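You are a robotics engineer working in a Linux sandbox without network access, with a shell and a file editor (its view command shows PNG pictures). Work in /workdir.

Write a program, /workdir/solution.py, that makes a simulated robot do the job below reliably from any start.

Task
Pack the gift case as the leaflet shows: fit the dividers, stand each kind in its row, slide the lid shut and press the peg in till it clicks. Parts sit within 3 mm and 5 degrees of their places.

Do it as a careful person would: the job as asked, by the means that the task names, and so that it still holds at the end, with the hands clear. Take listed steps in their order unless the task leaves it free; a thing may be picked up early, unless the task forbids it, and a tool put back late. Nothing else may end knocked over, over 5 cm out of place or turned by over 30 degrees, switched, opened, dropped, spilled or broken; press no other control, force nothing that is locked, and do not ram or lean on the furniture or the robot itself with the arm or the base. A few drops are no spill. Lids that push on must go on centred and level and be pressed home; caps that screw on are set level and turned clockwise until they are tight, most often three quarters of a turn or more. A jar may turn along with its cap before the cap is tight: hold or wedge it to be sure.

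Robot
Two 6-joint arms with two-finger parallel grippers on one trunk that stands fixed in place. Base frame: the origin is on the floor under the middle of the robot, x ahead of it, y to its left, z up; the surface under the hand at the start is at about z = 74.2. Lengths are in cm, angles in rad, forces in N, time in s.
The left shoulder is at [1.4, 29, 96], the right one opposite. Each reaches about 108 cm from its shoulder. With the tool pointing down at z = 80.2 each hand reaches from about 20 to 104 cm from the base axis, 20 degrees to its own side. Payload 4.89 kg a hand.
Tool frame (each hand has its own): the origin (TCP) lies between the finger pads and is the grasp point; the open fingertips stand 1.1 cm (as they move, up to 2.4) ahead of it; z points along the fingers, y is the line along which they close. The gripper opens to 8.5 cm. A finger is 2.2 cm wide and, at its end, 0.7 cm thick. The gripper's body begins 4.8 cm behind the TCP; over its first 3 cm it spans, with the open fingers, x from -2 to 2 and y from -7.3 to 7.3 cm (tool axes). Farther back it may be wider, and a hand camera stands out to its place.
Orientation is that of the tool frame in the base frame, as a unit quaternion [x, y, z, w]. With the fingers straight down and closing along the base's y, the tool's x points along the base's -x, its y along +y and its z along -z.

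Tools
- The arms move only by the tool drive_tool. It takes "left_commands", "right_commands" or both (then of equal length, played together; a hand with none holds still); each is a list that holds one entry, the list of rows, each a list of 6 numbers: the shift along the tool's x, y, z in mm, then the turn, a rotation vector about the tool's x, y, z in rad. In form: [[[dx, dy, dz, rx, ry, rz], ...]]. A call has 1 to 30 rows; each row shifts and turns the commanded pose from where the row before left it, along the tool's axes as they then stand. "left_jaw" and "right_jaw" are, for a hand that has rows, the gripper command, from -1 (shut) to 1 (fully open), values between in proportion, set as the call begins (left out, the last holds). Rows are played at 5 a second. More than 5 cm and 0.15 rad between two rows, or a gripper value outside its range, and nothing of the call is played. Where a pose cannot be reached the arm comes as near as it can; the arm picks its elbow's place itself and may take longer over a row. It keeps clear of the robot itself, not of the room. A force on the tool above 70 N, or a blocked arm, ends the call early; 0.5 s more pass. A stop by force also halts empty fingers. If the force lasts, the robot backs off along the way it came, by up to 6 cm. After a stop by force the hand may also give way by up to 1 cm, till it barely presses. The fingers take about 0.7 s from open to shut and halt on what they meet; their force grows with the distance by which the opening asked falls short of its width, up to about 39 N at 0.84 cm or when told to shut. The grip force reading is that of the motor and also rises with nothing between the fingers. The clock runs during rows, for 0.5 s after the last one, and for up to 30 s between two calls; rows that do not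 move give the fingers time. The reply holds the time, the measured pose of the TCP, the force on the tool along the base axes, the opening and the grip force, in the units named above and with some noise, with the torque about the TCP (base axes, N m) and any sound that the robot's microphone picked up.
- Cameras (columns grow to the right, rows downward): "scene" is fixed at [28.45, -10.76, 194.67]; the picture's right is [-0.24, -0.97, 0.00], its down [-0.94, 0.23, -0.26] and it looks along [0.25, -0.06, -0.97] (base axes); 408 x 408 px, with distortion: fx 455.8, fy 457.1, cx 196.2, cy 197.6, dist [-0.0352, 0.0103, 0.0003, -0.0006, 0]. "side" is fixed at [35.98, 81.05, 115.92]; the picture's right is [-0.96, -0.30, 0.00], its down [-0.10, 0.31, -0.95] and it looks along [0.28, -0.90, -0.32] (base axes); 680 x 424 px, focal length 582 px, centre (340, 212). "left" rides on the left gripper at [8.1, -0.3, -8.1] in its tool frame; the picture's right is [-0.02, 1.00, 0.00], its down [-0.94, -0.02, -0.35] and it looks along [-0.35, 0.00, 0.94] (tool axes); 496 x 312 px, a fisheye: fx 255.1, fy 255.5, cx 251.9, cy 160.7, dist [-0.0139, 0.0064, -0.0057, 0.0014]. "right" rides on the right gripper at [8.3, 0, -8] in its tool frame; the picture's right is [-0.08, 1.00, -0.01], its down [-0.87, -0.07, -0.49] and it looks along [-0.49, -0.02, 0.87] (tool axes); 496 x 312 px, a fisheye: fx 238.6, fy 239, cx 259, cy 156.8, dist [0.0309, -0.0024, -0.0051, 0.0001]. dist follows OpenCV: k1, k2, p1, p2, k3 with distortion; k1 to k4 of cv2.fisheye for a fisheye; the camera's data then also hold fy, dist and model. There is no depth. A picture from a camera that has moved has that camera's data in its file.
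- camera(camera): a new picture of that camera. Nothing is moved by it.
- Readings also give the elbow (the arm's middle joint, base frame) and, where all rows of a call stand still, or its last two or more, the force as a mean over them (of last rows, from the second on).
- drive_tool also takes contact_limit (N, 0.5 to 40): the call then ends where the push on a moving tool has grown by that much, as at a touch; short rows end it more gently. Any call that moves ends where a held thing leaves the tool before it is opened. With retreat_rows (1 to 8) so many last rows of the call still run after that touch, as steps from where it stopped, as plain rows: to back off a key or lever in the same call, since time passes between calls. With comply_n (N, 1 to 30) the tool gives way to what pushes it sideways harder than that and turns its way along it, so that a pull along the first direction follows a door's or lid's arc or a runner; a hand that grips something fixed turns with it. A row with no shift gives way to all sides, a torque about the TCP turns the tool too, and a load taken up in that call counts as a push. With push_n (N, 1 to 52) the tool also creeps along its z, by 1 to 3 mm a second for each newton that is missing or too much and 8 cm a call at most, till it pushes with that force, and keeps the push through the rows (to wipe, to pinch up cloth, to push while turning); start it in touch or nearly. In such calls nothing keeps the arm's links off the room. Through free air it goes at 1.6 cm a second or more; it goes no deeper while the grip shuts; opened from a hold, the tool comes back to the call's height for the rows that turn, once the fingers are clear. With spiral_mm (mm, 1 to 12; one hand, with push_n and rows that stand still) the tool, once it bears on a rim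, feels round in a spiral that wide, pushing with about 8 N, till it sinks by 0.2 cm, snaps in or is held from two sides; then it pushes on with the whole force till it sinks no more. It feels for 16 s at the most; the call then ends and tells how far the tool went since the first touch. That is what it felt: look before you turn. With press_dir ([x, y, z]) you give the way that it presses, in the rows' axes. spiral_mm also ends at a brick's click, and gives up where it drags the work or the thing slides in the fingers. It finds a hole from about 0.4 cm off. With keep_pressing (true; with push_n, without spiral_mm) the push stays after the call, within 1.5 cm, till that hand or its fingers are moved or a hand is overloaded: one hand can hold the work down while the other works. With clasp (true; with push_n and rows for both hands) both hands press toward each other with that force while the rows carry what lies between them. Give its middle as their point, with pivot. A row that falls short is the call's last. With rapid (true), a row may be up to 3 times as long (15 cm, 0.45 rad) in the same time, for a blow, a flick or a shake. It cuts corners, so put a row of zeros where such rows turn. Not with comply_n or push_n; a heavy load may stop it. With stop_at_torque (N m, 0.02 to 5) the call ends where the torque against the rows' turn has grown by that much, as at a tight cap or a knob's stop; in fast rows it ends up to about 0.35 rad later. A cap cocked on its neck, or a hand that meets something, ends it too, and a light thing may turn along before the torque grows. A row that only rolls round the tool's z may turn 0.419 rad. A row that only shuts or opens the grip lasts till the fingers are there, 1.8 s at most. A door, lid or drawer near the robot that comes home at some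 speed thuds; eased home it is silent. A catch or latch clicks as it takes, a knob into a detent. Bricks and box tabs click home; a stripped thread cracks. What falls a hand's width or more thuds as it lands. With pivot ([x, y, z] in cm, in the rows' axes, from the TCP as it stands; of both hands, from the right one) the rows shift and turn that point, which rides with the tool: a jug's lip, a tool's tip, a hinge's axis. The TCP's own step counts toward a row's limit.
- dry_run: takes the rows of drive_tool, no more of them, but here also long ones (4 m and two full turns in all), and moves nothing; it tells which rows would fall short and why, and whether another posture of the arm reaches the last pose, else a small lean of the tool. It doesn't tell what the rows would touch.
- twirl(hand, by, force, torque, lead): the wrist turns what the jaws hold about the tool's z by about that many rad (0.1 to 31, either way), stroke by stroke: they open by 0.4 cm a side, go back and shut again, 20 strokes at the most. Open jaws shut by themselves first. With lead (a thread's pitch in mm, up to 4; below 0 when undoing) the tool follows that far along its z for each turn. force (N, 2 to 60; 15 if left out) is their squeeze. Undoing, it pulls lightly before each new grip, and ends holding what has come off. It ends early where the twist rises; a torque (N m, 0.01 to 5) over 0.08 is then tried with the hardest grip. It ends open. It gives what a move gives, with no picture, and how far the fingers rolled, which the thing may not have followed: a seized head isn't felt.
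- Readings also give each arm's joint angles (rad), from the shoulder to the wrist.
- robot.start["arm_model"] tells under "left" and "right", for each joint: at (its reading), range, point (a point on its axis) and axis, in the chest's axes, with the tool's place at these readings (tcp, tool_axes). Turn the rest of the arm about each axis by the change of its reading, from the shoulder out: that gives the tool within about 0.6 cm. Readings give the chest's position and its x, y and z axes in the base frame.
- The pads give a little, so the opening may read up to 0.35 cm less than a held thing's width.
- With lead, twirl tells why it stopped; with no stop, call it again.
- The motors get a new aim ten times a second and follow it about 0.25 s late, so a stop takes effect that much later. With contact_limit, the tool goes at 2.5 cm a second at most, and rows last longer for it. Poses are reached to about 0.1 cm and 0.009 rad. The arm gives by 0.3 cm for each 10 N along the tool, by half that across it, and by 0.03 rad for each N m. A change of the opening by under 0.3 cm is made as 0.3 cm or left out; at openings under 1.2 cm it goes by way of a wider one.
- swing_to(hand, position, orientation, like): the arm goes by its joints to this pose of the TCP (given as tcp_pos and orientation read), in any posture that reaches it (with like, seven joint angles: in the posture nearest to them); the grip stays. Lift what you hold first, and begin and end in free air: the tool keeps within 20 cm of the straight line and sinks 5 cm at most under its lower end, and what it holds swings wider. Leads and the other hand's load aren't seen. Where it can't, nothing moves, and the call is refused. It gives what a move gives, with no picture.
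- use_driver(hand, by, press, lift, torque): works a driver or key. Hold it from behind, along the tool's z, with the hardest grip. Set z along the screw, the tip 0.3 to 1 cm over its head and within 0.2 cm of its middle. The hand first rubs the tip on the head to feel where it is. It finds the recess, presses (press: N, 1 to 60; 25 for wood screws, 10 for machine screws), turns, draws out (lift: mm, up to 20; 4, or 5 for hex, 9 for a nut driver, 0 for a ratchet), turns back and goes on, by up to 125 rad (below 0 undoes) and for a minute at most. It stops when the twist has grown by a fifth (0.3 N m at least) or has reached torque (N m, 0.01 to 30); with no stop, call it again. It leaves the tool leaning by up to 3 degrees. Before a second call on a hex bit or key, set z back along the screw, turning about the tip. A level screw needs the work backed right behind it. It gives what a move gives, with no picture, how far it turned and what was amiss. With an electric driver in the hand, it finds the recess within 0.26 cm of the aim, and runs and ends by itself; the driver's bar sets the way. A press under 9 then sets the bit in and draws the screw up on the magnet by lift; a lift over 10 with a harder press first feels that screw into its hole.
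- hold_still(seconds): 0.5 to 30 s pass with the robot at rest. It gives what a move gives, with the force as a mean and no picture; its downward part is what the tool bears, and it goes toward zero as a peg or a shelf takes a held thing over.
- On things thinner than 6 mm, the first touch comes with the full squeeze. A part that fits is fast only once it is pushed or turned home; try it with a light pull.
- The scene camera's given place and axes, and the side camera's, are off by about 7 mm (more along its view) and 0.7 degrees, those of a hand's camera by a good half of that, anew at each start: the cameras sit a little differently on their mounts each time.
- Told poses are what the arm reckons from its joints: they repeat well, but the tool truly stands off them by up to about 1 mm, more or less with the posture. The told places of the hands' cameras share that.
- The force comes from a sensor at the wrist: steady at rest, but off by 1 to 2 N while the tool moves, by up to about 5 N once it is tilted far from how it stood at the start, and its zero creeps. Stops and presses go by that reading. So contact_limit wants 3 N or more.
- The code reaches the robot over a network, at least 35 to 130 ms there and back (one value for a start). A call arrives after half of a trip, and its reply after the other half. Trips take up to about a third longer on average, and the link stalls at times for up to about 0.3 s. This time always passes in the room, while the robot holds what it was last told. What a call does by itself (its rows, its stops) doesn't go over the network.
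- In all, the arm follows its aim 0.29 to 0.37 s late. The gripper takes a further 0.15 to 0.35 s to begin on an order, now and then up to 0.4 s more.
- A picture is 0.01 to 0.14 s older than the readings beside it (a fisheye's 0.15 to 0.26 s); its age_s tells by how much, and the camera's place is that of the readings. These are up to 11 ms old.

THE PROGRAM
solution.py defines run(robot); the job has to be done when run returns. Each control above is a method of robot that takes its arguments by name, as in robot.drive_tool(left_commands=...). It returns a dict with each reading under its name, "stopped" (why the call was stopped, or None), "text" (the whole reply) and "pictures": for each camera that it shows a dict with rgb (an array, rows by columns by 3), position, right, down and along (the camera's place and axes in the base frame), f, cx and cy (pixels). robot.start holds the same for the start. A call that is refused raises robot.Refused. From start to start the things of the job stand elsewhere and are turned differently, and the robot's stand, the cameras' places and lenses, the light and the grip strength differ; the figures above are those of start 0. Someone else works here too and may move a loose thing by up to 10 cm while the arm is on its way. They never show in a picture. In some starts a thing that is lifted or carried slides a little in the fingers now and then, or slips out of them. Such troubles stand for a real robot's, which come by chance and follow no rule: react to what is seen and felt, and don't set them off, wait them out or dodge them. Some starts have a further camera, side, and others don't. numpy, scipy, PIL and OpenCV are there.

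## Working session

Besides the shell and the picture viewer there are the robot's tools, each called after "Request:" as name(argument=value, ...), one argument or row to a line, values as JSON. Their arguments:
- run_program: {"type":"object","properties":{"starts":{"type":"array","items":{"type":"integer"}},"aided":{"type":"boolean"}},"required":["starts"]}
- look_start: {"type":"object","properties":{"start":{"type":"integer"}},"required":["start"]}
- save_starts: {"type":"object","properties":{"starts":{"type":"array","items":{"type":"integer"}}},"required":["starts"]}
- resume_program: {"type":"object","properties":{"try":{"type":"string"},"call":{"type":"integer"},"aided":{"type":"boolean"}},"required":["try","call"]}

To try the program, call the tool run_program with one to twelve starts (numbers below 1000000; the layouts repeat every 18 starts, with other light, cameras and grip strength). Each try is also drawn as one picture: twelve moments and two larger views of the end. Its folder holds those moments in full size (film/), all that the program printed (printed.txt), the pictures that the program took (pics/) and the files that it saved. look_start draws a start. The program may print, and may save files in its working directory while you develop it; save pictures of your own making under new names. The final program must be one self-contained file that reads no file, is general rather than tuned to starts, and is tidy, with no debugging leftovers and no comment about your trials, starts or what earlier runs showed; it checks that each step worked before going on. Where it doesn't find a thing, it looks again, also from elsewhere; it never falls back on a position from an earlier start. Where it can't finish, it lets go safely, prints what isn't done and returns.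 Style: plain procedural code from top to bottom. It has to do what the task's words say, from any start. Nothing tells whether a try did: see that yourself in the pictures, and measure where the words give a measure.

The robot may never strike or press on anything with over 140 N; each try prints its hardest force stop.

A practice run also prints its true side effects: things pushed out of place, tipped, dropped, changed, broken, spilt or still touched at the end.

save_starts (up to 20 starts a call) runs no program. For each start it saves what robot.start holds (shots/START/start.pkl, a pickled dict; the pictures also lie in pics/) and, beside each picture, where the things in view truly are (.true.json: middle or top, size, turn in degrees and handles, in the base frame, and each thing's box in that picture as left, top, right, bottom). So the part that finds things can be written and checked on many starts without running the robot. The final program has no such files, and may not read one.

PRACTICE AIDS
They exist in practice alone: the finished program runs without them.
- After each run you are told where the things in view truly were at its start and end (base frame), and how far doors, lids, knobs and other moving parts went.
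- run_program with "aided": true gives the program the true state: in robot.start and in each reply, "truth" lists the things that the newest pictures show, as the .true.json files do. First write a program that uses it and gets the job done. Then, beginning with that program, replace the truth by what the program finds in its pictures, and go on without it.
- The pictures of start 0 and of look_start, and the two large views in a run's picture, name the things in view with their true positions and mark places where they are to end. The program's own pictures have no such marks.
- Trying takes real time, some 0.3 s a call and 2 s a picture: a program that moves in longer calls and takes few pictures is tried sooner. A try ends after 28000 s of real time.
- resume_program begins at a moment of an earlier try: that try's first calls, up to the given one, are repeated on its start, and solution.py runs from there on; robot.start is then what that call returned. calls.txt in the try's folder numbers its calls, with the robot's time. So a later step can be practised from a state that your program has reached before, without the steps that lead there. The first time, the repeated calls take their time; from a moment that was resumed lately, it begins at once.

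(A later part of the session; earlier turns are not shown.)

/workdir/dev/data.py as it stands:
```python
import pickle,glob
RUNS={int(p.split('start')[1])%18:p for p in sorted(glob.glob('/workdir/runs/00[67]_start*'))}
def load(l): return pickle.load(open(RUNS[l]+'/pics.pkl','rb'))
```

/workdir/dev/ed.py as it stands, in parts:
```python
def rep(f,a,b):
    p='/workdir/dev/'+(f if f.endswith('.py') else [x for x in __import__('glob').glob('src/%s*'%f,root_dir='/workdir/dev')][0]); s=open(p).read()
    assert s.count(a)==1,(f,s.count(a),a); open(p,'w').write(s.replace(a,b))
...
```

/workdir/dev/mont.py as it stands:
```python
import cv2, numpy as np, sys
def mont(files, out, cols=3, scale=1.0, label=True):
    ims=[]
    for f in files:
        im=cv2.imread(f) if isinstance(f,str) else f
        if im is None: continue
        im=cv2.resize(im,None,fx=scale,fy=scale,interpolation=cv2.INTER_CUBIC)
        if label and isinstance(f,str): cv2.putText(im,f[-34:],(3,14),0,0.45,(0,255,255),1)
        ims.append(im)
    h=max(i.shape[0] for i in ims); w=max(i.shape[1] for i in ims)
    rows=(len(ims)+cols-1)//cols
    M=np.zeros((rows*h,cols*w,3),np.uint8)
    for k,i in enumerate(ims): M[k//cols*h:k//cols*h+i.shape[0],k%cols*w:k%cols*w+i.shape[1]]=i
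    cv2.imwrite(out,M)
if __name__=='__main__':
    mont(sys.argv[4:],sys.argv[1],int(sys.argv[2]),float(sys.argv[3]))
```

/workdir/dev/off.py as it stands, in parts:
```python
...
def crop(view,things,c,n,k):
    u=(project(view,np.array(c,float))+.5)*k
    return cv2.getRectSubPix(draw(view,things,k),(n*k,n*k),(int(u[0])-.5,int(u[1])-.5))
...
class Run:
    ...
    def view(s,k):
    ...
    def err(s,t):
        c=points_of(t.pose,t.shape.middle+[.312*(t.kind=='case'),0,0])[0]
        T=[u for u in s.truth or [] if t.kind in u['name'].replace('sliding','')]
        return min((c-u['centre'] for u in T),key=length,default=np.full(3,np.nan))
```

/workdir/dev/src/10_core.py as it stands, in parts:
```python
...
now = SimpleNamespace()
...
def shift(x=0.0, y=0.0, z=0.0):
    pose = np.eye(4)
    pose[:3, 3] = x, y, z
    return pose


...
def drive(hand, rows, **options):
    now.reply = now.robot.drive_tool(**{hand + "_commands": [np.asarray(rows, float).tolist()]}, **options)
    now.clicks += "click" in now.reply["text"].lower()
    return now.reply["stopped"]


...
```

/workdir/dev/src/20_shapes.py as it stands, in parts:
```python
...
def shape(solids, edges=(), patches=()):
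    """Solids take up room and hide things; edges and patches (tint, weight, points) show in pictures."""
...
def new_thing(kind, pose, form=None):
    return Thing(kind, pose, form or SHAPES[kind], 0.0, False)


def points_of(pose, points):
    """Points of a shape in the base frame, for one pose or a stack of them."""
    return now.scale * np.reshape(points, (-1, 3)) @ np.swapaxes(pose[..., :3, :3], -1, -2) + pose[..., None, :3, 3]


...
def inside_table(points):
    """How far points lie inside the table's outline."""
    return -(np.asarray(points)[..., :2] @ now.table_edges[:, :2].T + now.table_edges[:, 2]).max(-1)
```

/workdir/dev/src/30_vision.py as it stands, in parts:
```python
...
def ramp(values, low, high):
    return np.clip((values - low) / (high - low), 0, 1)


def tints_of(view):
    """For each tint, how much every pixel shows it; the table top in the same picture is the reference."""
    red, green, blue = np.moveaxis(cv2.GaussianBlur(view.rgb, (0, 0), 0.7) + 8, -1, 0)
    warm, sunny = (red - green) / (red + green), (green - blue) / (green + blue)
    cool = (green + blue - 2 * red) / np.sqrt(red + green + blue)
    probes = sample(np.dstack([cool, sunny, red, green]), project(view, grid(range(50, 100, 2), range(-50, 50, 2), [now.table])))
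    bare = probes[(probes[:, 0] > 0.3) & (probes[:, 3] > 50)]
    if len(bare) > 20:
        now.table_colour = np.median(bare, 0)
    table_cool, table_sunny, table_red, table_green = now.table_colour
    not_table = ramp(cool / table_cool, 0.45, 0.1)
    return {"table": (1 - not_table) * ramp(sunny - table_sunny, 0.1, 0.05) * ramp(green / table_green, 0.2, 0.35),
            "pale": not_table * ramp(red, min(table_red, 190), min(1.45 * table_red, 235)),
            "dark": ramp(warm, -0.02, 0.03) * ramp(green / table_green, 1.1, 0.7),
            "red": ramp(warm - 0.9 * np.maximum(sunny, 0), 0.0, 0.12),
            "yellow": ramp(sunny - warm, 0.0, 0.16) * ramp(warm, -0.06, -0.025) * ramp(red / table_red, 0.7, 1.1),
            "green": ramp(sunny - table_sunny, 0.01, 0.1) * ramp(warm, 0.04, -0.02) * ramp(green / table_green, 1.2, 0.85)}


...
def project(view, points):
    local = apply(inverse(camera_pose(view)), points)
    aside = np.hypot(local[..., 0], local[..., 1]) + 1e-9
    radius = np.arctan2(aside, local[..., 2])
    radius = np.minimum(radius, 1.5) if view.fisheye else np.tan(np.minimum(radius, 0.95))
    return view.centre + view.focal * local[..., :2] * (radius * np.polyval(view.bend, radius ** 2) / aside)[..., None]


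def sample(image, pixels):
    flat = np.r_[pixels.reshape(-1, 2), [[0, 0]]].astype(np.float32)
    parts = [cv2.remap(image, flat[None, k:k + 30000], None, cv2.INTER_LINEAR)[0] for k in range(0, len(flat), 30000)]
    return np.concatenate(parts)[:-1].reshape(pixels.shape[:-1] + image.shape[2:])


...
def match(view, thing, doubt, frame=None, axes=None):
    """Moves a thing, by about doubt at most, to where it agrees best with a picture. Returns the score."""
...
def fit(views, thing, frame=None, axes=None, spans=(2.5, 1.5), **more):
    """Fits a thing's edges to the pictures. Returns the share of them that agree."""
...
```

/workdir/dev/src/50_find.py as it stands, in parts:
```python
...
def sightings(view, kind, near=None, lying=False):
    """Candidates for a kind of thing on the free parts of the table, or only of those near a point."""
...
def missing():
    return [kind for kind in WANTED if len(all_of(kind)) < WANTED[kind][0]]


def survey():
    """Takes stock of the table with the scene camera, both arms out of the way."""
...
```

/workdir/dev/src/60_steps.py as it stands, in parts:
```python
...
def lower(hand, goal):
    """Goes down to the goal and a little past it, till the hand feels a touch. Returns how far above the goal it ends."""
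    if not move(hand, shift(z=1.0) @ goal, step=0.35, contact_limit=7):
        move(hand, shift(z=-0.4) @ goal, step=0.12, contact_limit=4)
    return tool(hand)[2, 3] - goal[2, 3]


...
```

```bash
cd /workdir && cat dev/src/55_locate.py dev/src/60_steps.py dev/src/70_job.py; cat dev/debug.py dev/x2.py dev/ed.py
```

```text
def guises(thing):
    """What a thing may turn out to be at a closer look: kinds and poses."""
    if thing.packed or thing.kind in DIVIDER_END:
        return [(thing.kind, thing.pose)]
    if thing.kind in ROWS:
        return [(kind, thing.pose) for kind in ROWS]
    about = shift(*middle_of(thing))
    return [(thing.kind, about @ turn(z=yaw) @ inverse(about) @ thing.pose) for yaw in (0, np.pi)]


def find_ends(view, divider):
    """Follows a divider's top edge to both ends: they tell its kind and its middle. Returns how clear the edge is."""
    along = np.arange(-280, 281) * 0.05
    points = points_of(divider.pose, grid(along, [-0.4, 0, 0.4], [DIVIDER_TOP]))
    colours = sample(cv2.GaussianBlur(view.rgb, (0, 0), 0.7), project(view, points)).reshape(-1, 3, 3)
    ridge = length(np.diff(colours - 0.7 * colours.mean(-1, keepdims=True), axis=1)).mean(1)
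    evidence = np.minimum(ridge / np.median(ridge[abs(abs(along) - 8) < 1] + 1e-6), 0.75) - 0.375
    evidence *= visible(view, points[1::3], others(divider))
    total, divider.kind, middle = max((evidence[abs(along - middle) < end].sum(), kind, middle)
                                      for kind, end in DIVIDER_END.items() for middle in along[abs(along) < 3])
    divider.shape, divider.pose = SHAPES[divider.kind], divider.pose @ spot(middle)
    return total / (0.375 * (abs(along) < DIVIDER_END[divider.kind]).sum())


def locate(view, thing, doubt=1.2):
    """Measures a thing in a hand's picture. Returns whether it is about where it was thought to be."""
    trials = [(1.7 - 0.7 * thing.packed - 0.5 * (thing.kind in DIVIDER_END), thing.kind, thing.pose)]
    for kind, pose in guises(thing):
        thing.kind, thing.shape, thing.pose = kind, SHAPES[kind], pose
        freedom = (pose, (1, 5)) if kind in DIVIDER_END else ()
        score = match(view, thing, doubt, *freedom) + fit([view], thing, *freedom)
        trials.append((score, kind, thing.pose))
    best = max(trials, key=lambda trial: trial[0])
    thing.score, thing.kind, thing.pose = best
    thing.shape = SHAPES[thing.kind]
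    return best is not trials[0]


def locate_case(view, doubt):
    """Measures the case in a hand's picture. Returns whether it was found there."""
    stand_in = new_thing("case", now.case.pose)
    match(view, stand_in, doubt)
    now.case.score = fit([view], stand_in)
    if now.case.score > 0.5:
        note_moved(now.case, stand_in.pose)
    return now.case.score > 0.5


def look_into_case():
    """Measures the case from above; if it has gone, the scene camera finds it first. Returns the hand's picture."""
    for attempt in range(3):
        top = points_of(now.case.pose, [0, 0, RIM])[0]
        view = next((view for hand in free_hands(top) if (view := look_at(hand, top, 15 + 2 * attempt, (None, 0, 0.8)[attempt]))), None)
        if view and (locate_case(view, 0.3) or locate_case(view, 2.4)):
            return view
        park(*HANDS)
        things, now.things = now.things, []
        places = now.case.pose[:3, 3] + grid(np.arange(-15, 15), np.arange(-15, 15), [0])
        attitudes = [turn(z=heading(now.case.pose) + yaw) for yaw in np.linspace(-0.7, 0.7, 11)]
        found = search(take("scene"), "case", places, attitudes, 1.5, 6)
        now.things = things
        if found:
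            note_moved(now.case, found[0].pose)
    raise Trouble("the case can't be measured")


def look_at_dividers():
    """Finds the dividers that stand in the rack, with the hand's camera across them so that it sees their ends."""
    for rack in all_of("rack"):
        top = points_of(rack.pose, [0, 0, RACK_FLOOR + DIVIDER_TOP])[0]
        hand = min(HANDS, key=lambda hand: length(top - now.shoulder[hand]))
        out = top - now.shoulder[hand]
        view = look_at(hand, top, 11, wrap(2 * (heading(rack.pose) - np.arctan2(out[1], out[0])) + np.pi) / 2, back=-1)
        if view is None:
            raise Trouble("the rack is out of reach")
        now.things = [thing for thing in now.things if thing not in riders(rack)]
        found = [new_thing("short divider", rack.pose @ spot(0, y, RACK_FLOOR)) for y in np.linspace(-8.6, 8.6, 11)]
        for divider in found:
            divider.score = locate(view, divider) and divider.score + find_ends(view, divider)
        for divider in sorted(found, key=lambda divider: -divider.score):
            if divider.score > 1.9 and len(all_of(divider.kind)) < 2 and room_at(middle_of(divider), riders(rack)) > 2:
                now.things.append(divider)
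        if sum(len(all_of(kind)) for kind in DIVIDER_END) == 4:
            offsets = np.array([inverse(rack.pose) @ divider.pose for divider in riders(rack)])
            x, y = offsets[:, :2, 3].T / now.scale
            aside = y - RACK_SLOTS[abs(y[:, None] - RACK_SLOTS).argmin(1)]
            rack.pose = rack.pose @ spot(x.mean(), aside.mean()) @ turn(z=np.mean([heading(offset) for offset in offsets]))
            return
        now.things = [thing for thing in others(rack) if thing not in riders(rack)]
    raise Trouble("the dividers are not where they were")


# ---------------------------------------------------------------- taking and putting

def plan_for(thing, goal, hands=HANDS):
    plan = best_plan(thing, goal, hands=hands)
    if plan is None:
        raise Trouble("no hand can take the %s to its place" % thing.kind)
    return plan


def look_closely(hand, thing):
    """Measures a thing and the goods next to it from where the hand stands."""
    view, kind = take(hand), thing.kind
    for other in others(thing):
        middle = middle_of(other)
        if other.kind in ROWS and length(middle - middle_of(thing)) < 14 and visible(view, middle[None], others(other)):
            locate(view, other)
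    if not locate(view, thing) or thing.kind != kind:
        raise Trouble("the %s is not where it was" % kind)


def close_on(thing, plan):
    """Goes down over a thing from just above it and shuts the fingers on it."""
    hand, grasp = plan.hand, thing.pose @ plan.hold
    if move(hand, at_height(grasp, now.aim[hand][2, 3]), contact_limit=6) or move(hand, grasp, step=0.35, contact_limit=5):
        raise Trouble("the fingers ran into something at the %s" % thing.kind)
    if abs(set_opening(hand, 0) - plan.width) > min(0.4, 0.6 * plan.width):
        set_opening(hand, plan.wide)
        raise Trouble("the fingers missed the %s" % thing.kind)


def fetch(thing, goal):
    """Picks a thing up in such a way that the hand can take it to the goal."""
    plan = plan_for(thing, goal)
    hand = plan.hand
    park(OTHER[hand])
    travel(hand, within_reach(hand, at_height(thing.pose @ plan.hold, now.table + 16)), FULL_OPENING)
    look_closely(hand, thing)
    plan = plan_for(thing, goal, [hand])
    expected = thing.pose
    travel(hand, shift(z=APPROACH) @ thing.pose @ plan.hold, plan.wide)
    look_closely(hand, thing)
    if length(rotation_of(inverse(expected) @ thing.pose)) > 0.3:
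        raise Trouble("the %s has turned" % thing.kind)
    close_on(thing, plan)
    off = inverse(tool(hand)) @ thing.pose @ plan.hold
    pose = shift(off[0, 3], 0, off[2, 3]) @ turn(y=rotation_of(off)[1]) @ inverse(plan.hold)
    now.held = SimpleNamespace(hand=hand, thing=thing, plan=plan, pose=pose, taken=pose, width=opening(hand))
    thing.packed = False
    move(hand, way_out(thing, thing.pose)[-1] @ plan.hold, step=1.2)


def check_grip():
    held = now.held
    if opening(held.hand) < held.width - min(0.5, 0.5 * held.width):
        now.held = None
        now.things.remove(held.thing)
        raise Trouble("the %s has slipped out of the fingers" % held.thing.kind)


def check_load(view):
    """Finds out how the held thing sits in the fingers."""
    check_grip()
    thing, frame = now.held.thing, tool(now.held.hand)
    thing.score = match(view, thing, 1.2, frame, IN_FINGERS) + fit([view], thing, frame, IN_FINGERS)
    if thing.score > 0.9:
        now.held.pose = inverse(frame) @ thing.pose


def holding_at(pose):
    """The tool pose that has the held thing at this pose."""
    plan = now.held.plan
    return pose @ plan.final_hold @ inverse(plan.hold) @ inverse(now.held.pose)


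def lower(hand, goal):
    """Goes down to the goal and a little past it, till the hand feels a touch. Returns how far above the goal it ends."""
    if not move(hand, shift(z=1.0) @ goal, step=0.35, contact_limit=7):
        move(hand, shift(z=-0.4) @ goal, step=0.12, contact_limit=4)
    return tool(hand)[2, 3] - goal[2, 3]


def let_go(pose):
    held, now.held = now.held, None
    held.thing.pose, held.thing.packed = pose, in_case(pose)
    set_opening(held.hand, held.width + 0.5)
    move(held.hand, within_reach(held.hand, shift(z=6) @ now.aim[held.hand]), step=0.8)


def set_down(place):
    """Puts the held thing on the table."""
    hand = now.held.hand
    travel(hand, shift(z=APPROACH) @ holding_at(place))
    check_grip()
    if lower(hand, holding_at(place)) > 2.5:
        raise Trouble("the place for the %s is taken" % now.held.thing.kind)
    let_go(place)


def bring_to(seat):
    """Carries the held thing to where its way to a seat begins, and makes sure that the case is still there."""
    hand, thing = now.held.hand, now.held.thing
    for _ in range(2):
        park(OTHER[hand])
        travel(hand, holding_at(way_out(thing, now.case.pose @ seat)[-1]))
        view = take(hand)
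        check_grip()
        stand_in = new_thing("case", now.case.pose)
        stand_in.score = fit([view], stand_in, axes=STANDING)
        log('  case check', stand_in.score, (stand_in.pose - now.case.pose)[:3, 3], _err(thing))
        if thing.kind == "lid" or stand_in.score > 0.4 and length((stand_in.pose - now.case.pose)[:2, 3]) < 0.3:
            break
        look_into_case()
    else:
        park(OTHER[hand])
        travel(hand, holding_at(way_out(thing, now.case.pose @ seat)[-1]))
        view = take(hand)
    return view


def put_in(seat):
    """Stands the held divider or container on its seat in the case."""
    held = now.held
    bring_to(seat)
    pose = now.case.pose @ seat
    # A thing that has swung in the fingers catches on the way down: the hand tries to undo such a swing.
    for swung in (0, 0.05, -0.05, 0.1, -0.1):
        held.pose = turn(y=swung) @ held.taken
        move(held.hand, at_height(holding_at(pose), now.aim[held.hand][2, 3]), step=0.5, contact_limit=7)
        if lower(held.hand, holding_at(pose)) < 2.0:
            check_grip()
            return let_go(pose)
        move(held.hand, shift(z=1.5) @ now.aim[held.hand], step=0.5)
        check_grip()
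    held.pose = held.taken
    raise Trouble("the %s does not go down" % held.thing.kind)


def slide_lid(seat):
    hand = now.held.hand
    check_load(bring_to(seat))
    pose = now.case.pose @ seat
    move(hand, holding_at(pose @ spot(LID_TRAVEL, 0, 0.15)), step=0.5, contact_limit=5)
    settle()
    for x, z in [(22.5, .15), (21.5, .12), (20.5, .05), (18, 0), (14, 0), (10, 0), (6, 0), (3, 0), (1, 0), (0, 0), (-0.3, 0)]:
        stopped = move(hand, holding_at(pose @ spot(x, 0, z)), step=0.15 if x > 20 or x < 1 else 0.4, contact_limit=10)
        view = take(hand)
        log('   slide', x, force(hand), torque(hand), _err(now.held.thing), _err(now.case), now.clicks)
        if stopped:
            break
    let_go(pose)


def insert_peg(seat):
    hand = now.held.hand
    view = bring_to(seat)
    hole = new_thing("hole", now.case.pose @ spot(HOLE_X, 0, 10.37))
    hole.score = match(view, hole, 0.4, axes=(0, 1)) + fit([view], hole, axes=(0, 1))
    log('   hole', hole.score, (inverse(now.case.pose) @ hole.pose)[:3, 3] / now.scale)
    pose = now.case.pose @ seat
    move(hand, shift(z=1.6) @ holding_at(pose), step=0.5, contact_limit=5)
    move(hand, holding_at(pose), step=0.1, contact_limit=4)
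    log('   peg', tool(hand)[2, 3] - holding_at(pose)[2, 3], force(hand))
    if tool(hand)[2, 3] - holding_at(pose)[2, 3] > 0.3:
        drive(hand, [[0] * 6] * 3, push_n=8, spiral_mm=4, press_dir=list(-tool(hand)[2, :3]))
        log(now.reply['text'])
        now.aim[hand] = tool(hand)
    take(hand)
    log('   peg', tool(hand)[2, 3] - holding_at(pose)[2, 3], force(hand), _err(now.held.thing))
    let_go(pose)
    top = now.case.pose @ spot(HOLE_X, 0, 8.32 + 3.633)
    press = min((top @ turn(z=yaw) @ FINGERS_DOWN @ shift(z=-tip_ahead(0)) for yaw in np.arange(4) * np.pi / 2), key=lambda p: abs(posture(hand, p).roll))
    travel(hand, shift(z=2.5) @ press, 0)
    move(hand, press, step=0.1, contact_limit=4)
    for _ in range(16):
        move(hand, shift(z=-0.2) @ now.aim[hand], step=0.1, rest=3)
        log('   press', tool(hand)[2, 3] - press[2, 3], force(hand), now.clicks, now.reply["text"][-100:] if now.clicks else '')
        if now.clicks or force(hand)[2] > 45:
            break
    move(hand, shift(z=4) @ press)


# ---------------------------------------------------------------- the job

def seats(kind):
    if kind == "long divider":
        return [spot(0, y, FLOOR) for y in (-CELL_Y / 2, CELL_Y / 2)]
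    if kind == "short divider":
        return [spot(x, 0, FLOOR) @ turn(z=np.pi / 2) for x in (-CELL_X / 2, CELL_X / 2)]
    if kind in ROWS:
        return [spot(x, ROWS[kind], FLOOR) for x in (-CELL_X, CELL_X, 0)]
    return [spot(HOLE_X - LID_HOLE_X, 0, 9.79) if kind == "lid" else spot(HOLE_X, 0, 9.3)]

# ======== development hooks (not part of the final program)
import pickle as _pk, time as _time, traceback as _tb
np.set_printoptions(precision=2, suppress=True, linewidth=170)
_L = open('log.txt', 'w'); _PICS = []; _TR = {}
def log(*a): print('%6.1f' % now.reply.get('time', 0), *[('%.2f' % x if isinstance(x, (float, np.floating)) else x) for x in a], file=_L, flush=True)
def _state():
    return dict(scale=now.scale, table=now.table, camera_fix=dict(now.camera_fix), table_edges=getattr(now, 'table_edges', None), table_colour=now.table_colour,
                things=[(t.kind, t.pose, t.packed, t.shape if t.kind not in SHAPES else None) for t in now.things], held=now.held and now.held.thing in now.things and (now.held.hand, now.held.thing.kind, now.held.pose, now.things.index(now.held.thing)), bias=dict(now.bias))
class _R:
    def __init__(s, r): s.r = r; s.start = r.start; s.Refused = r.Refused
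    def __getattr__(s, n):
        def f(**k):
            r = getattr(s.r, n)(**k)
            if n == 'camera':
                P = dict(r['pictures'][k['camera']]); P.pop('rgb')
                P.update(cam=k['camera'], last={a: b for a, b in now.reply.items() if a not in ('pictures', 'text', 'truth')}, truth=r.get('truth'), state=_state())
                _PICS.append(P); _TR['t'] = r.get('truth') or []
            else:
                if r.get('stopped') and 'as much as was asked' not in r['stopped']: log('   STOP', r['stopped'][:200], *[np.array(r[h + '_wrist_force']) for h in HANDS if h + '_commands' in k])
                for key in r:
                    if 'sound' in key or 'heard' in key: log('   SOUND', key, r[key])
            return r
        return f
def _err(t, pose=None):
    pose = t.pose if pose is None else pose
    c = points_of(pose, t.shape.middle + [.312 * (t.kind == 'case'), 0, 0])[0]
    T = [u for u in _TR.get('t', []) if t.kind in u['name'].replace('sliding', '')]
    if not T: return 'at %s' % c
    u = min(T, key=lambda u: length(c - u['centre']))
    yaw = '' if t.kind in TURNED else ' yaw %.1f' % np.degrees(wrap(2 * (heading(pose) - np.radians(u['yaw']))) / 2)
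    return 'err %s%s tilt %.1f/%s' % (c - u['centre'], yaw, np.degrees(tilt_of(pose)), u['tilt'])
def _hook(name, after=None, before=None):
    if name not in globals(): return
    f = globals()[name]
    def g(*a, **k):
        if before: before(*a, **k)
        r = f(*a, **k)
        if after: after(r, *a, **k)
        return r
    globals()[name] = g
def _ti(s, *a): Exception.__init__(s, *a); log('!! TROUBLE', *a, '(pic %d)' % (len(_PICS) - 1))
Trouble.__init__ = _ti
_hook('calibrate', lambda r: log('calibrated', '%.4f' % now.scale, now.table, now.case.score, now.bias['left'], now.bias['right'], _err(now.case), *[now.camera_fix[h] * [1, 1, 1, 57, 57, 57] for h in HANDS]))
_hook('survey', lambda r, *a, **k: log('survey pic', len(_PICS) - 1, ' '.join('%s(%.0f,%.0f|%.1f)' % (t.kind[:4], *t.pose[:2, 3], t.score or t.shape.size) for t in now.things if not t.packed), 'missing', missing()))
_hook('look_at_dividers', lambda r: log('  dividers pic', len(_PICS) - 1, *['%s %.2f %s' % (t.kind[0], t.score, _err(t)[:30]) for t in riders(all_of('rack')[0])]))
_hook('locate', lambda r, v, t, *a, **k: t in now.things and log('  locate', t.kind, v.camera, 'pic', len(_PICS) - 1, r, t.score, _err(t)))
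_hook('locate_case', lambda r, v, *a, **k: log('  case', v.camera, 'pic', len(_PICS) - 1, now.case.score, _err(now.case)))
_hook('fetch', lambda r, t, *a, **k: (r := now.held.plan) and log(' fetched', t.kind, r.hand, 'cost', r.cost, 'w', r.width, opening(r.hand), 'slack', r.wide - r.width, 'hold', inverse(r.hold)[:3, 3], 'lean', tilt_of(r.hold @ FINGERS_DOWN)), lambda t, *a, **k: log('FETCH', t.kind, t.pose[:2, 3]))
_hook('check_load', lambda r, v, *a, **k: log('  load pic', len(_PICS) - 1, 'slid', (inverse(now.held.taken) @ now.held.pose)[:3, 3], rotation_of(inverse(now.held.taken) @ now.held.pose) * 57, now.held.thing.score, _err(now.held.thing), force(v.camera)))
_hook('lower', lambda r, h, *a, **k: log('  lower', r, force(h), torque(h)))
_run = run
def run(robot):
    t0 = _time.process_time()
    try: _run(_R(robot))
    except Exception: log(_tb.format_exc()); print(_tb.format_exc()[-100:])
    log('END cpu', _time.process_time() - t0)
    _pk.dump(dict(pics=_PICS, state=_state(), start={k: v for k, v in robot.start.items() if k != 'pictures'}), open('pics.pkl', 'wb'))
def pack(kind, seat):
    if kind in DIVIDER_END:
        look_at_dividers()
    goal = now.case.pose @ seat
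    plans = [(plan.cost, thing) for thing in loose(kind) if (plan := best_plan(thing, goal))]
    thing = min(plans, key=lambda pair: pair[0])[1]
    fetch(thing, goal)
    {"lid": slide_lid, "peg": insert_peg}.get(kind, put_in)(seat)
    view = look_into_case()
    locate(view, thing)
    log('  PLACED', thing.kind, (inverse(now.case.pose @ seat) @ thing.pose)[:3, 3])
def run(robot):
    begin(robot)
    find_case(); survey(); calibrate(); survey()
    for kind in [*DIVIDER_END, *ROWS, "lid", "peg"]:
        for seat in seats(kind):
            pack(kind, seat)
    park(*HANDS); take('scene')
def rep(f,a,b):
    p='/workdir/dev/'+(f if f.endswith('.py') else [x for x in __import__('glob').glob('src/%s*'%f,root_dir='/workdir/dev')][0]); s=open(p).read()
    assert s.count(a)==1,(f,s.count(a),a); open(p,'w').write(s.replace(a,b))
def fun(name,new):
    import glob,re
    for p in glob.glob('/workdir/dev/src/*.py'):
        s=open(p).read(); m=re.search(r'^def %s\(.*?(?=\n\n\n|\n*\Z)'%name,s,re.S|re.M)
        if m:
            s=s[:m.start()]+new.strip('\n')+s[m.end():]
            open(p,'w').write(re.sub(r'\n{4,}','\n\n\n',s).rstrip('\n')+'\n'); return
    raise KeyError(name)
```

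```bash
cd /workdir && cat dev/off.py dev/t12.py dev/resume.py dev/t16.py; grep -n survey runs/011_start8/log.txt; ls runs; ls runs/011_start8 | head -20
```

```text
# offline harness: exec the sources, serve stored pictures
import os; os.environ["OMP_NUM_THREADS"]=os.environ["OPENBLAS_NUM_THREADS"]="1"
import sys,glob,time; sys.path.insert(0,'/workdir/dev')
for f in sorted(glob.glob('/workdir/dev/src/*.py')): exec(compile(open(f).read(),f,'exec'))
from data import load; from mont import mont
np.set_printoptions(precision=2,suppress=True,linewidth=170)
class Fake:
    def hold_still(s,seconds): return s.P['last']
    def camera(s,camera): return {'pictures':{camera:s.P}}
def setup(d):
    r=Fake(); r.start=d['start']; begin(r)
def V(P):
    now.robot.P=P; now.reply=P['last']; return take(P['cam'])
def draw(view,things,k=2,col=(255,0,255)):
    im=cv2.resize(view.rgb[...,::-1].astype(np.uint8),None,fx=k,fy=k,interpolation=cv2.INTER_CUBIC)
    for t in things:
        e=edges_in(view,t)[:,:3] if len(t.shape.edges) else t.shape.points
        for u in (project(view,points_of(t.pose,e))+.5)*k-.5:
            if 0<=u[0]<im.shape[1]-1 and 0<=u[1]<im.shape[0]-1: im[int(round(u[1])),int(round(u[0]))]=col
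    return im
def crop(view,things,c,n,k):
    u=(project(view,np.array(c,float))+.5)*k
    return cv2.getRectSubPix(draw(view,things,k),(n*k,n*k),(int(u[0])-.5,int(u[1])-.5))
def tru(d,kind): return [t for t in d['truth'] if kind in t['name'].replace('sliding','')]
SC=[1.0485,1.0095,1.0005,1.0427,0.9416,0.9399,0.9926,1.0127,0.926,0.9738,0.9429,0.9843,0.9998,1.0611,0.9939,1.0178,1.07,0.9639]
import pickle
from PIL import Image
class Run:
        s.path=path if path.startswith('/') else '/workdir/runs/'+path
        s.d=pickle.load(open(s.path+'/pics.pkl','rb')); s.files=sorted((f for f in glob.glob(s.path+'/pics/*.png') if int(os.path.basename(f).split('_')[0])>0),key=lambda f:int(os.path.basename(f).split('_')[0])); s.pics=s.d['pics']
        assert len(s.files)==len(s.pics),(len(s.files),len(s.pics))
    def view(s,k):
        P=dict(s.pics[k]); P['rgb']=np.array(Image.open(s.files[k]).convert('RGB')); setup(s.d); st=P['state']
        for key in ('scale','table','table_edges','table_colour'): setattr(now,key,st[key])
        now.camera_fix=dict(st['camera_fix']); now.bias=st.get('bias',now.bias)
        for kind,pose,packed,form in st['things']:
            now.things.append(new_thing(kind,pose,form)); now.things[-1].packed=packed
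        now.case=(all_of('case') or [None])[0]; v=V(P); s.truth=P['truth']; now.aim={h:tool(h) for h in HANDS}
        if st['held']:
            h,kind,pose=st['held'][:3]; t=now.things[st['held'][3]] if len(st['held'])>3 else loose(kind)[0]
            t.pose=tool(h)@pose; now.held=SimpleNamespace(hand=h,thing=t,pose=pose,taken=pose)
        return v
    def err(s,t):
        c=points_of(t.pose,t.shape.middle+[.312*(t.kind=='case'),0,0])[0]
        T=[u for u in s.truth or [] if t.kind in u['name'].replace('sliding','')]
        return min((c-u['centre'] for u in T),key=length,default=np.full(3,np.nan))
exec(open('/workdir/dev/off.py').read())
import pickle
def world(l):
    d=load(l); setup(d); now.scale=SC[l]
    fix,things,edges=pickle.load(open(f'dev/sv{l}.pkl','rb')); now.camera_fix=fix; now.table_edges=edges
    now.things=[new_thing(k,p) for k,p in things if k in ('case','lid','leaflet','rack','peg')]
    now.case=all_of('case')[0]; now.table=now.case.pose[2,3]
    for k in list(ROWS)+list(DIVIDER_END):
        for t in tru(d,k):
            now.things.append(new_thing(k,shift(*t['centre'][:2],now.table+(RACK_FLOOR*now.scale if k in DIVIDER_END else 0))@turn(z=np.radians(t['yaw']))))
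    now.aim={h:parking_place(h) for h in HANDS}
    return d
def seats(kind):
    if kind=='long divider': return [spot(0,y,FLOOR) for y in (-3.3,3.3)]
    if kind=='short divider': return [spot(x,0,FLOOR)@turn(z=np.pi/2) for x in (-3.6,3.6)]
    if kind in ROWS: return [spot(x,ROWS[kind],FLOOR) for x in (-CELL_X,CELL_X,0)]
    if kind=='lid': return [spot(.95,0,9.78)]
    return [spot(HOLE_X,0,9.3)]
if __name__=='__main__':
  for l in map(int,sys.argv[1:]):
    world(l); t0=time.time(); out=[]
    for kind in list(DIVIDER_END)+list(ROWS)+['lid','peg']:
        s=kind[:2]+':'
        for seat in seats(kind):
            goal=now.case.pose@seat
            ps=[(best_plan(t,[goal]),t) for t in loose(kind)]
            ok=[(p,t) for p,t in ps if p]
            if ok:
                p,t=min(ok,key=lambda a:a[0].cost); s+='%s%.0f '%(p.hand[0],p.cost)
                if kind=='lid': s+='(start %d) '%reaches(p.hand,goal@spot(24)@p.final_hold)
            else:
                t=ps[0][1]
                s+='[pick %s place %s] '%(''.join(h[0] for h in HANDS if best_plan(t,[t.pose],hands=[h])),''.join(h[0] for h in HANDS if best_plan(t,[goal],goal,hands=[h])))
            t.pose=goal; t.packed=True
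        out.append(s)
    print(l,'case(%.0f,%.0f,%.0f)'%(*now.case.pose[:2,3],np.degrees(heading(now.case.pose))),*out,'%.0fs'%(time.time()-t0),flush=True)
# usage: resume.py RUN PIC -> writes dev/x_state.py (defines restore(robot)); prints the call number
exec(open('/workdir/dev/off.py').read())
import base64,zlib
R=Run(sys.argv[1]); k=int(sys.argv[2]); st=dict(R.pics[k]['state']); st['start']={a:R.d['start'][a] for a in ('arm_model','chest position')}
open('/workdir/dev/x_state.py','w').write('''
def restore(robot):
    import base64, zlib, pickle
    st = pickle.loads(zlib.decompress(base64.b64decode(%r)))
    robot.start.update(st['start']); begin(robot)
    for key in ('scale', 'table', 'table_edges', 'table_colour', 'camera_fix', 'bias'): setattr(now, key, st[key])
    for kind, pose, packed, form in st['things']:
        now.things.append(new_thing(kind, pose, form)); now.things[-1].packed = packed
    now.case = all_of('case')[0]; now.aim = {h: tool(h) for h in HANDS}
'''%base64.b64encode(zlib.compress(pickle.dumps(st))))
print('call',[int(l.split()[0]) for l in open(R.path+'/calls.txt') if 'camera' in l][k]-1)
__name__='x'; exec(open('/workdir/dev/t12.py').read())
R=Run('011_start8'); v=R.view(len(R.pics)-1)
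t=loose('tin')[0]; print([u.pose[:2,3] for u in loose('tin')], [(u.pose[:2,3],u.shape.size) for u in all_of('clutter')])
grips,widths,awk=grips_for('tin'); holds=spins_of('tin')@grips[:,None]
for seat in seats('tin')[:2]:
  goal=now.case.pose@seat
  for least in (0.2,0.15,0.1,0.05):
    r=[]
    for g in range(len(grips)):
        c=hand_crowding('right',goal@holds[g],widths[g]+.4,[u for u in others(t) if length((u.pose-goal)[:3,3])>1],least=least)
        if np.isfinite(c).any(): r.append((g,int(np.isfinite(c).sum())))
    print(least,r)
  print([ [bool(best_plan(u,u.pose,hands=[h])),bool(best_plan(u,goal,goal,hands=[h]))] for u in loose('tin') for h in HANDS])
world(11); p=all_of('peg')[0]; print(p.pose, length(p.pose[:2,3]-now.shoulder['right'][:2]), [(u.kind,u.pose[:2,3]) for u in now.things if u.kind in('lid','leaflet')])
1:  10.8 survey pic 1 case(65,-1|2.2) lid(73,-43|4.1) leaf(93,19|3.3) rack(75,26|1.8) long(80,26|10.7) long(76,26|10.7) long(73,27|10.7) long(70,27|10.7) jar(46,-22|2.9) jar(57,29|2.8) jar(57,17|2.8) bott(55,39|2.5) bott(48,2|2.5) bott(49,26|2.5) tin(83,4|2.4) peg(49,-33|2.9) clut(39,-38|5.4) clut(42,-28|6.7) clut(54,-37|3.7) clut(101,-58|8.7) missing ['tin']
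3: 125.2 survey pic 17 case(67,1|0.9) lid(75,-41|4.1) leaf(95,21|3.4) rack(77,28|1.7) long(82,27|10.7) long(79,28|10.7) long(76,28|10.7) long(73,29|10.7) jar(48,-20|3.0) jar(59,18|2.8) jar(60,31|2.8) bott(51,4|2.5) bott(58,41|2.5) bott(51,27|2.5) tin(86,6|2.4) peg(52,-31|2.8) clut(42,-36|5.5) clut(45,-26|5.9) clut(56,-35|3.7) clut(104,-57|8.7) missing ['tin']
003_start1
004_start3
005_start3
006_start0
006_start10
006_start15
006_start17
006_start5
006_start9
007_start55
007_start56
007_start57
007_start58
007_start60
007_start61
007_start62
007_start65
007_start66
007_start67
007_start68
007_start70
008_start0
008_start10
008_start17
008_start9
009_start0
009_start1
009_start4
009_start8
010_start0
010_start4
010_start8
011_start0
011_start4
011_start8
012_start0
013_start0
calls.txt
film
film.png
log.txt
pics
pics.pkl
printed.txt
solution.py
```

```bash
cd /workdir && cat > dev/t17.py <<'E'
exec(open('/workdir/dev/off.py').read())
R=Run('011_start8'); v=R.view(17)
for t in sightings(v,'tin')[:8]: print(t.pose[:2,3],t.score,R.err(t))
print([ (t['name'],t['centre']) for t in R.truth if 'tin' in t['name']])
cv2.imwrite('v/a.png',np.hstack([crop(v,[],[47,-29,now.table+4],100,7)]))
E
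python3 dev/t17.py
```

```text
[85.79  5.77] 2.445665930691678 [-0.11  0.07  0.03]
[59.06 18.26] 2.0997761378839863 [-26.84  12.56   0.03]
[ 48.55 -20.28] 2.0630401897669506 [2.25 7.22 0.03]
[ 77.46 -30.93] 1.412399879845994 [31.16 -3.43  0.03]
[ 65.47 -37.13] 1.390280139004474 [19.17 -9.63  0.03]
[ 72.49 -51.37] 1.3230403489485023 [ 29.69 -15.17   0.03]
[95.78  1.78] 1.2098070383306108 [ 9.88 -3.92  0.03]
[113.99  49.9 ] 1.2056206067691275 [28.09 44.2   0.03]
[('round paprika tin', [42.8, -36.2, 77.3]), ('round paprika tin', [85.9, 5.7, 77.3]), ('round paprika tin', [46.3, -27.5, 77.3])]
```

View /workdir/v/a.png

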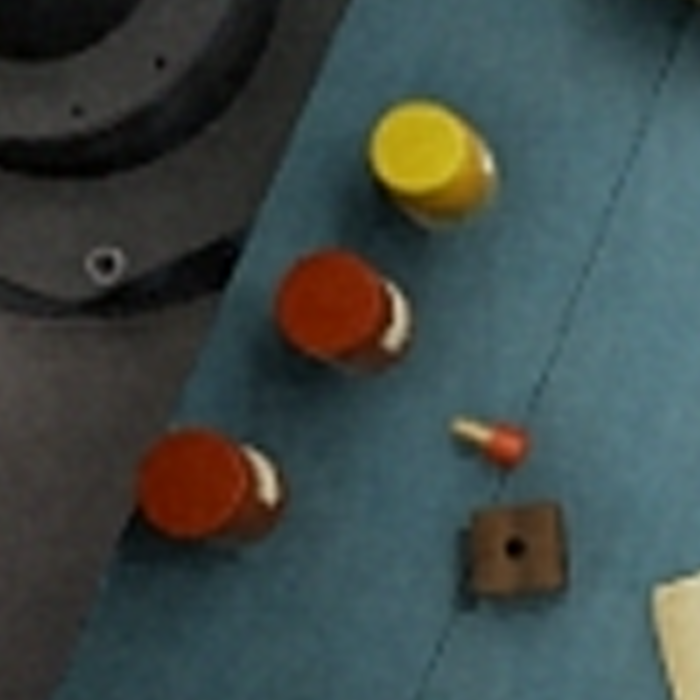

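```bash
cd /workdir && python3 - <<'E'
import sys; sys.path.insert(0,'dev')
from ed import *
rep('30','ramp(warm - 0.9 * np.maximum(sunny, 0), 0.0, 0.12)','ramp(warm - 0.9 * np.clip(sunny, 0, 0.3), 0.0, 0.12)')
rep('10','''    now.clicks += "click" in now.reply["text"].lower()''','''    now.clicks += any(sound in str(now.reply.get("heard")) for sound in ("click", "snap"))''')
E
python3 dev/t17.py | head -5; grep SOUND runs/013_start0/log.txt
python3 dev/mont.py v/a.png 3 1.3 shots/9/pics/*scene.png shots/13/pics/*scene.png shots/15/pics/*scene.png shots/11/pics/*scene.png shots/12/pics/*scene.png shots/5/pics/*scene.png
```

```text
[85.79  5.77] 2.445665930691678 [-0.11  0.07  0.03]
[59.06 18.26] 2.0997761378839863 [-26.84  12.56   0.03]
[ 48.55 -20.28] 2.0630401897669506 [2.25 7.22 0.03]
[ 77.46 -30.93] 1.412399879845994 [31.16 -3.43  0.03]
[ 65.47 -37.13] 1.390280139004474 [19.17 -9.63  0.03]
1001.0    SOUND heard snap
```

View /workdir/v/a.png

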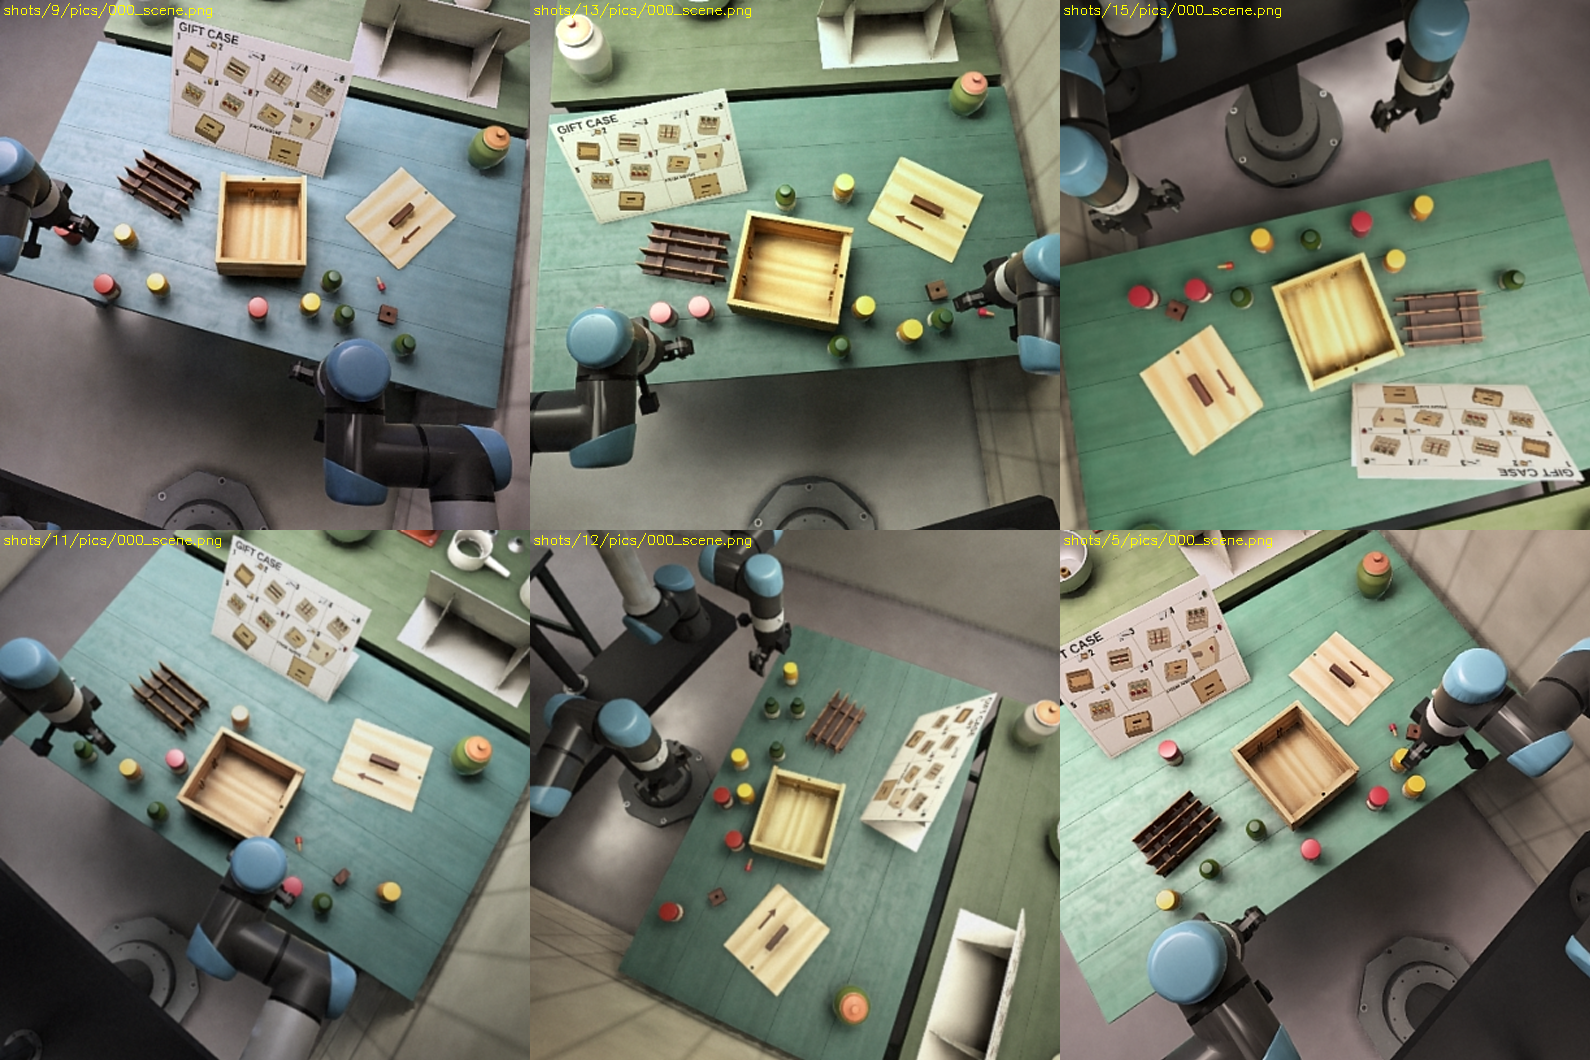

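```bash
cd /workdir && cat > dev/t17.py <<'E'
exec(open('/workdir/dev/off.py').read())
R=Run('011_start8'); v=R.view(17)
print([t.kind for t in now.things], now.table_colour)
for p in ([42.8,-36.2],[46.3,-27.5],[85.9,5.7],[48.5,-20.3]):
  for kind in ('tin','jar'):
    t=new_thing(kind,shift(*p,now.table)); print(p,kind,inside_table(t.pose[:3,3]),[ (a,round(float(sample(v.tints[a],project(v,points_of(t.pose,c))).mean()),2)) for a,b,c in t.shape.patches], match(v,t,.8), fit([v],t,spans=(1.5,)), sample(v.rgb,project(v,points_of(t.pose,[0,0,8]))))
E
python3 dev/t17.py
```

```text
['case'] [  3.46  -0.02 127.6  162.12]
[42.8, -36.2] tin 6.807460241418134 [('pale', 0.0), ('red', 1.0), ('table', 0.0), ('table', 0.53), ('red', 0.01)] 1.5400796621435697 0.7619047619047619 [[104.88  26.79   0.13]]
[42.8, -36.2] jar 6.807460241418134 [('pale', 0.0), ('yellow', 0.02), ('table', 0.0), ('table', 0.53), ('yellow', 0.0)] 0.9454230311431624 0.4126984126984127 [[104.54  26.48   0.  ]]
[46.3, -27.5] tin 9.306591197576317 [('pale', 0.01), ('red', 0.99), ('table', 0.0), ('table', 0.78), ('red', 0.0)] 1.6908335238007726 0.8095238095238095 [[121.03  34.88   4.09]]
[46.3, -27.5] jar 9.306591197576317 [('pale', 0.01), ('yellow', 0.04), ('table', 0.0), ('table', 0.78), ('yellow', 0.0)] 1.146820083862087 0.4126984126984127 [[120.3   33.54   3.27]]
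[85.9, 5.7] tin 32.00965254797556 [('pale', 1.0), ('red', 0.45), ('table', 0.0), ('table', 0.89), ('red', 0.0)] 1.6247050703844477 0.8208955223880597 [[219.24 194.32 183.25]]
[85.9, 5.7] jar 32.00965254797556 [('pale', 1.0), ('yellow', 0.0), ('table', 0.0), ('table', 0.89), ('yellow', 0.0)] 1.3959980008869084 0.7611940298507462 [[219.74 197.69 187.72]]
[48.5, -20.3] tin 10.667605902903361 [('pale', 0.77), ('red', 0.0), ('table', 0.0), ('table', 0.91), ('red', 0.0)] 1.4444113597701334 0.6349206349206349 [[193.82 169.24  21.78]]
[48.5, -20.3] jar 10.667605902903361 [('pale', 0.98), ('yellow', 0.9), ('table', 0.0), ('table', 0.91), ('yellow', 0.0)] 2.1104879254583313 0.8253968253968254 [[193.27 167.52  20.48]]
```

```bash
cd /workdir && cat > dev/t17.py <<'E'
exec(open('/workdir/dev/off.py').read())
R=Run('011_start8'); v=R.view(17)
park=lambda *a:None
survey(); print([(t.kind,round(t.score,2)) for t in now.things],missing())
E
python3 dev/t17.py; cat dev/t8.py; cat dev/data.py; ls shots/20 shots/20/pics
```

```text
[('case', 0.0), ('lid', np.float64(4.09)), ('leaflet', np.float64(3.38)), ('rack', np.float64(1.74)), ('long divider', 0.0), ('long divider', 0.0), ('long divider', 0.0), ('long divider', 0.0), ('jar', np.float64(2.96)), ('jar', np.float64(2.83)), ('jar', np.float64(2.82)), ('bottle', np.float64(2.53)), ('bottle', np.float64(2.47)), ('bottle', np.float64(2.47)), ('tin', np.float64(2.45)), ('tin', np.float64(2.32)), ('peg', np.float64(2.8)), ('clutter', 0.0), ('clutter', 0.0), ('clutter', 0.0)] ['tin']
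exec(open('/workdir/dev/off.py').read())
import pickle
C=pickle.load(open('dev/cal.pkl','rb')); ims=[]
def plan_of(view):
    xs,ys=np.arange(5,165,.5),np.arange(-130,110,.5)
    cells=grid(xs,ys,[now.table]).reshape(len(xs),len(ys),3)
    px=project(view,cells); seen=in_picture(view,px); eye=camera_pose(view)[:3,3]; rays=unit(cells-eye)
    for h in HANDS:
        a=posture(h,tool(h))
        for p in outline([tool(h)[:3,3],a.wrist,a.knuckle,a.forearm_end,a.elbow],False,6)[:,:3]: seen&=length(np.cross(rays,p-eye))>10
    return cells,seen,sample(view.tints['table'],px)>.6
for l in map(int,sys.argv[1:]):
    d=load(l); setup(d); t0=time.time(); pose,now.scale,now.camera_fix=C[l]; case=new_thing('case',pose); now.table=pose[2,3]; now.things=[case]
    sv=V(d['pics'][0]); t=new_thing('case',pose); match(sv,t,3,axes=(0,1,5)); q=solve([edge_hits(sv,t,2)],case,np.eye(4),(),1,cameras=['scene'])
    cells,seen,bare=plan_of(sv)
    n,lab,st,_=cv2.connectedComponentsWithStats(cv2.morphologyEx(cv2.medianBlur((bare&seen).astype(np.uint8),5),cv2.MORPH_OPEN,np.ones((5,5))))
    top=(lab>0)&(st[lab,4]>400)&np.isin(lab,lab[length(cells-pose[:3,3])<28]); H=ConvexHull(cells[top][:,:2]); now.table_edges=H.equations
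    s='%d q%.2f'%(l,q)
    def places(step,room):
        P=grid(np.arange(10,135,step),np.arange(-110,90,step),[now.table]); P=P[inside_table(P)>-3]
        return P[room_at(P+[0,0,.3],now.things)>room]
    Z=lambda n,full=2*np.pi:[turn(z=a) for a in np.arange(n)*full/n]
    for kind,st,room,att,doubt in [('lid',1.5,7,Z(36),1.5),('leaflet',1.5,1,[turn(z=a) for a in np.arange(-1.2,1.2,.12)],1.5),('rack',1.2,4,Z(18,np.pi),1.2)]:
        S=search(sv,kind,places(st,room),att,doubt,12); now.things.append(S[0]); s+=' %s %.2f/%.2f'%(kind,S[0].score,S[1].score)
        if kind=='lid': T=tru(d,'lid')[0]; s+=' (%.1f %.0f)'%(length((middle_of(S[0])-T['centre'])[:2]),np.degrees(wrap(heading(S[0].pose)-np.radians(T['yaw']))))
    rack=now.things[-1]; s+=' (%.1f)'%length((middle_of(rack)-np.mean([t['centre'] for t in tru(d,'divider')],0))[:2])
    now.things+=[new_thing('long divider',rack.pose@spot(0,y,RACK_FLOOR)) for y in RACK_SLOTS]
    P=places(.5,1.5); S=sorted([t for k in ROWS for t in search(sv,k,P,Z(1),1,8)],key=lambda t:-t.score); good=[];bad=[(0,)]; err=0
    for t in S:
        if room_at(middle_of(t),now.things)<1.5: continue
        e=min(length((middle_of(t)-T['centre'])[:2]) for T in tru(d,t.kind))
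        if e<1.5: now.things.append(t); good.append((round(t.score,2),t.kind)); err=max(err,e)
        else: bad.append((round(float(t.score),2),t.kind,middle_of(t)[:2].round().tolist()))
    s+=' goods %d min %.2f %s bad %s err %.1f'%(len(good),*min(good),max(bad),err)
    S=search(sv,'peg',places(.5,.3),[a@spot(0,0,.9)@turn(y=np.pi/2) for a in Z(16)],.6,6); T=tru(d,'peg')[0]
    s+=' peg '+' '.join('%.2f@%.1f'%(t.score,length((middle_of(t)-T['centre'])[:2])) for t in S[:3]); now.things.append(S[0])
    print(s,'%.0f'%np.degrees(wrap(np.arctan2(S[0].pose[1,2],S[0].pose[0,2])-np.radians(T['yaw']))),'%.0fs'%(time.time()-t0))
    im=draw(sv,now.things,1); cv2.polylines(im,[np.int32(project(sv,np.c_[H.points[H.vertices],np.full(len(H.vertices),now.table)]))],True,(0,255,255)); ims+=[im]+[np.uint8(255*np.dstack([sv.tints[k] for k in ks])) for ks in (('table','pale','dark'),('yellow','green','red'))]
    pickle.dump((now.camera_fix,[(t.kind,t.pose) for t in now.things],now.table_edges),open(f'dev/sv{l}.pkl','wb'))
mont(ims[:12],'v/a.png',3)
import pickle,glob
RUNS={int(p.split('start')[1])%18:p for p in sorted(glob.glob('/workdir/runs/00[67]_start*'))}
def load(l): return pickle.load(open(RUNS[l]+'/pics.pkl','rb'))
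shots/20:
pics
start.pkl

shots/20/pics:
000_left.json
000_left.png
000_left.true.json
000_right.json
000_right.png
000_right.true.json
000_scene.json
000_scene.png
000_scene.true.json
000_side.json
000_side.png
000_side.true.json
```

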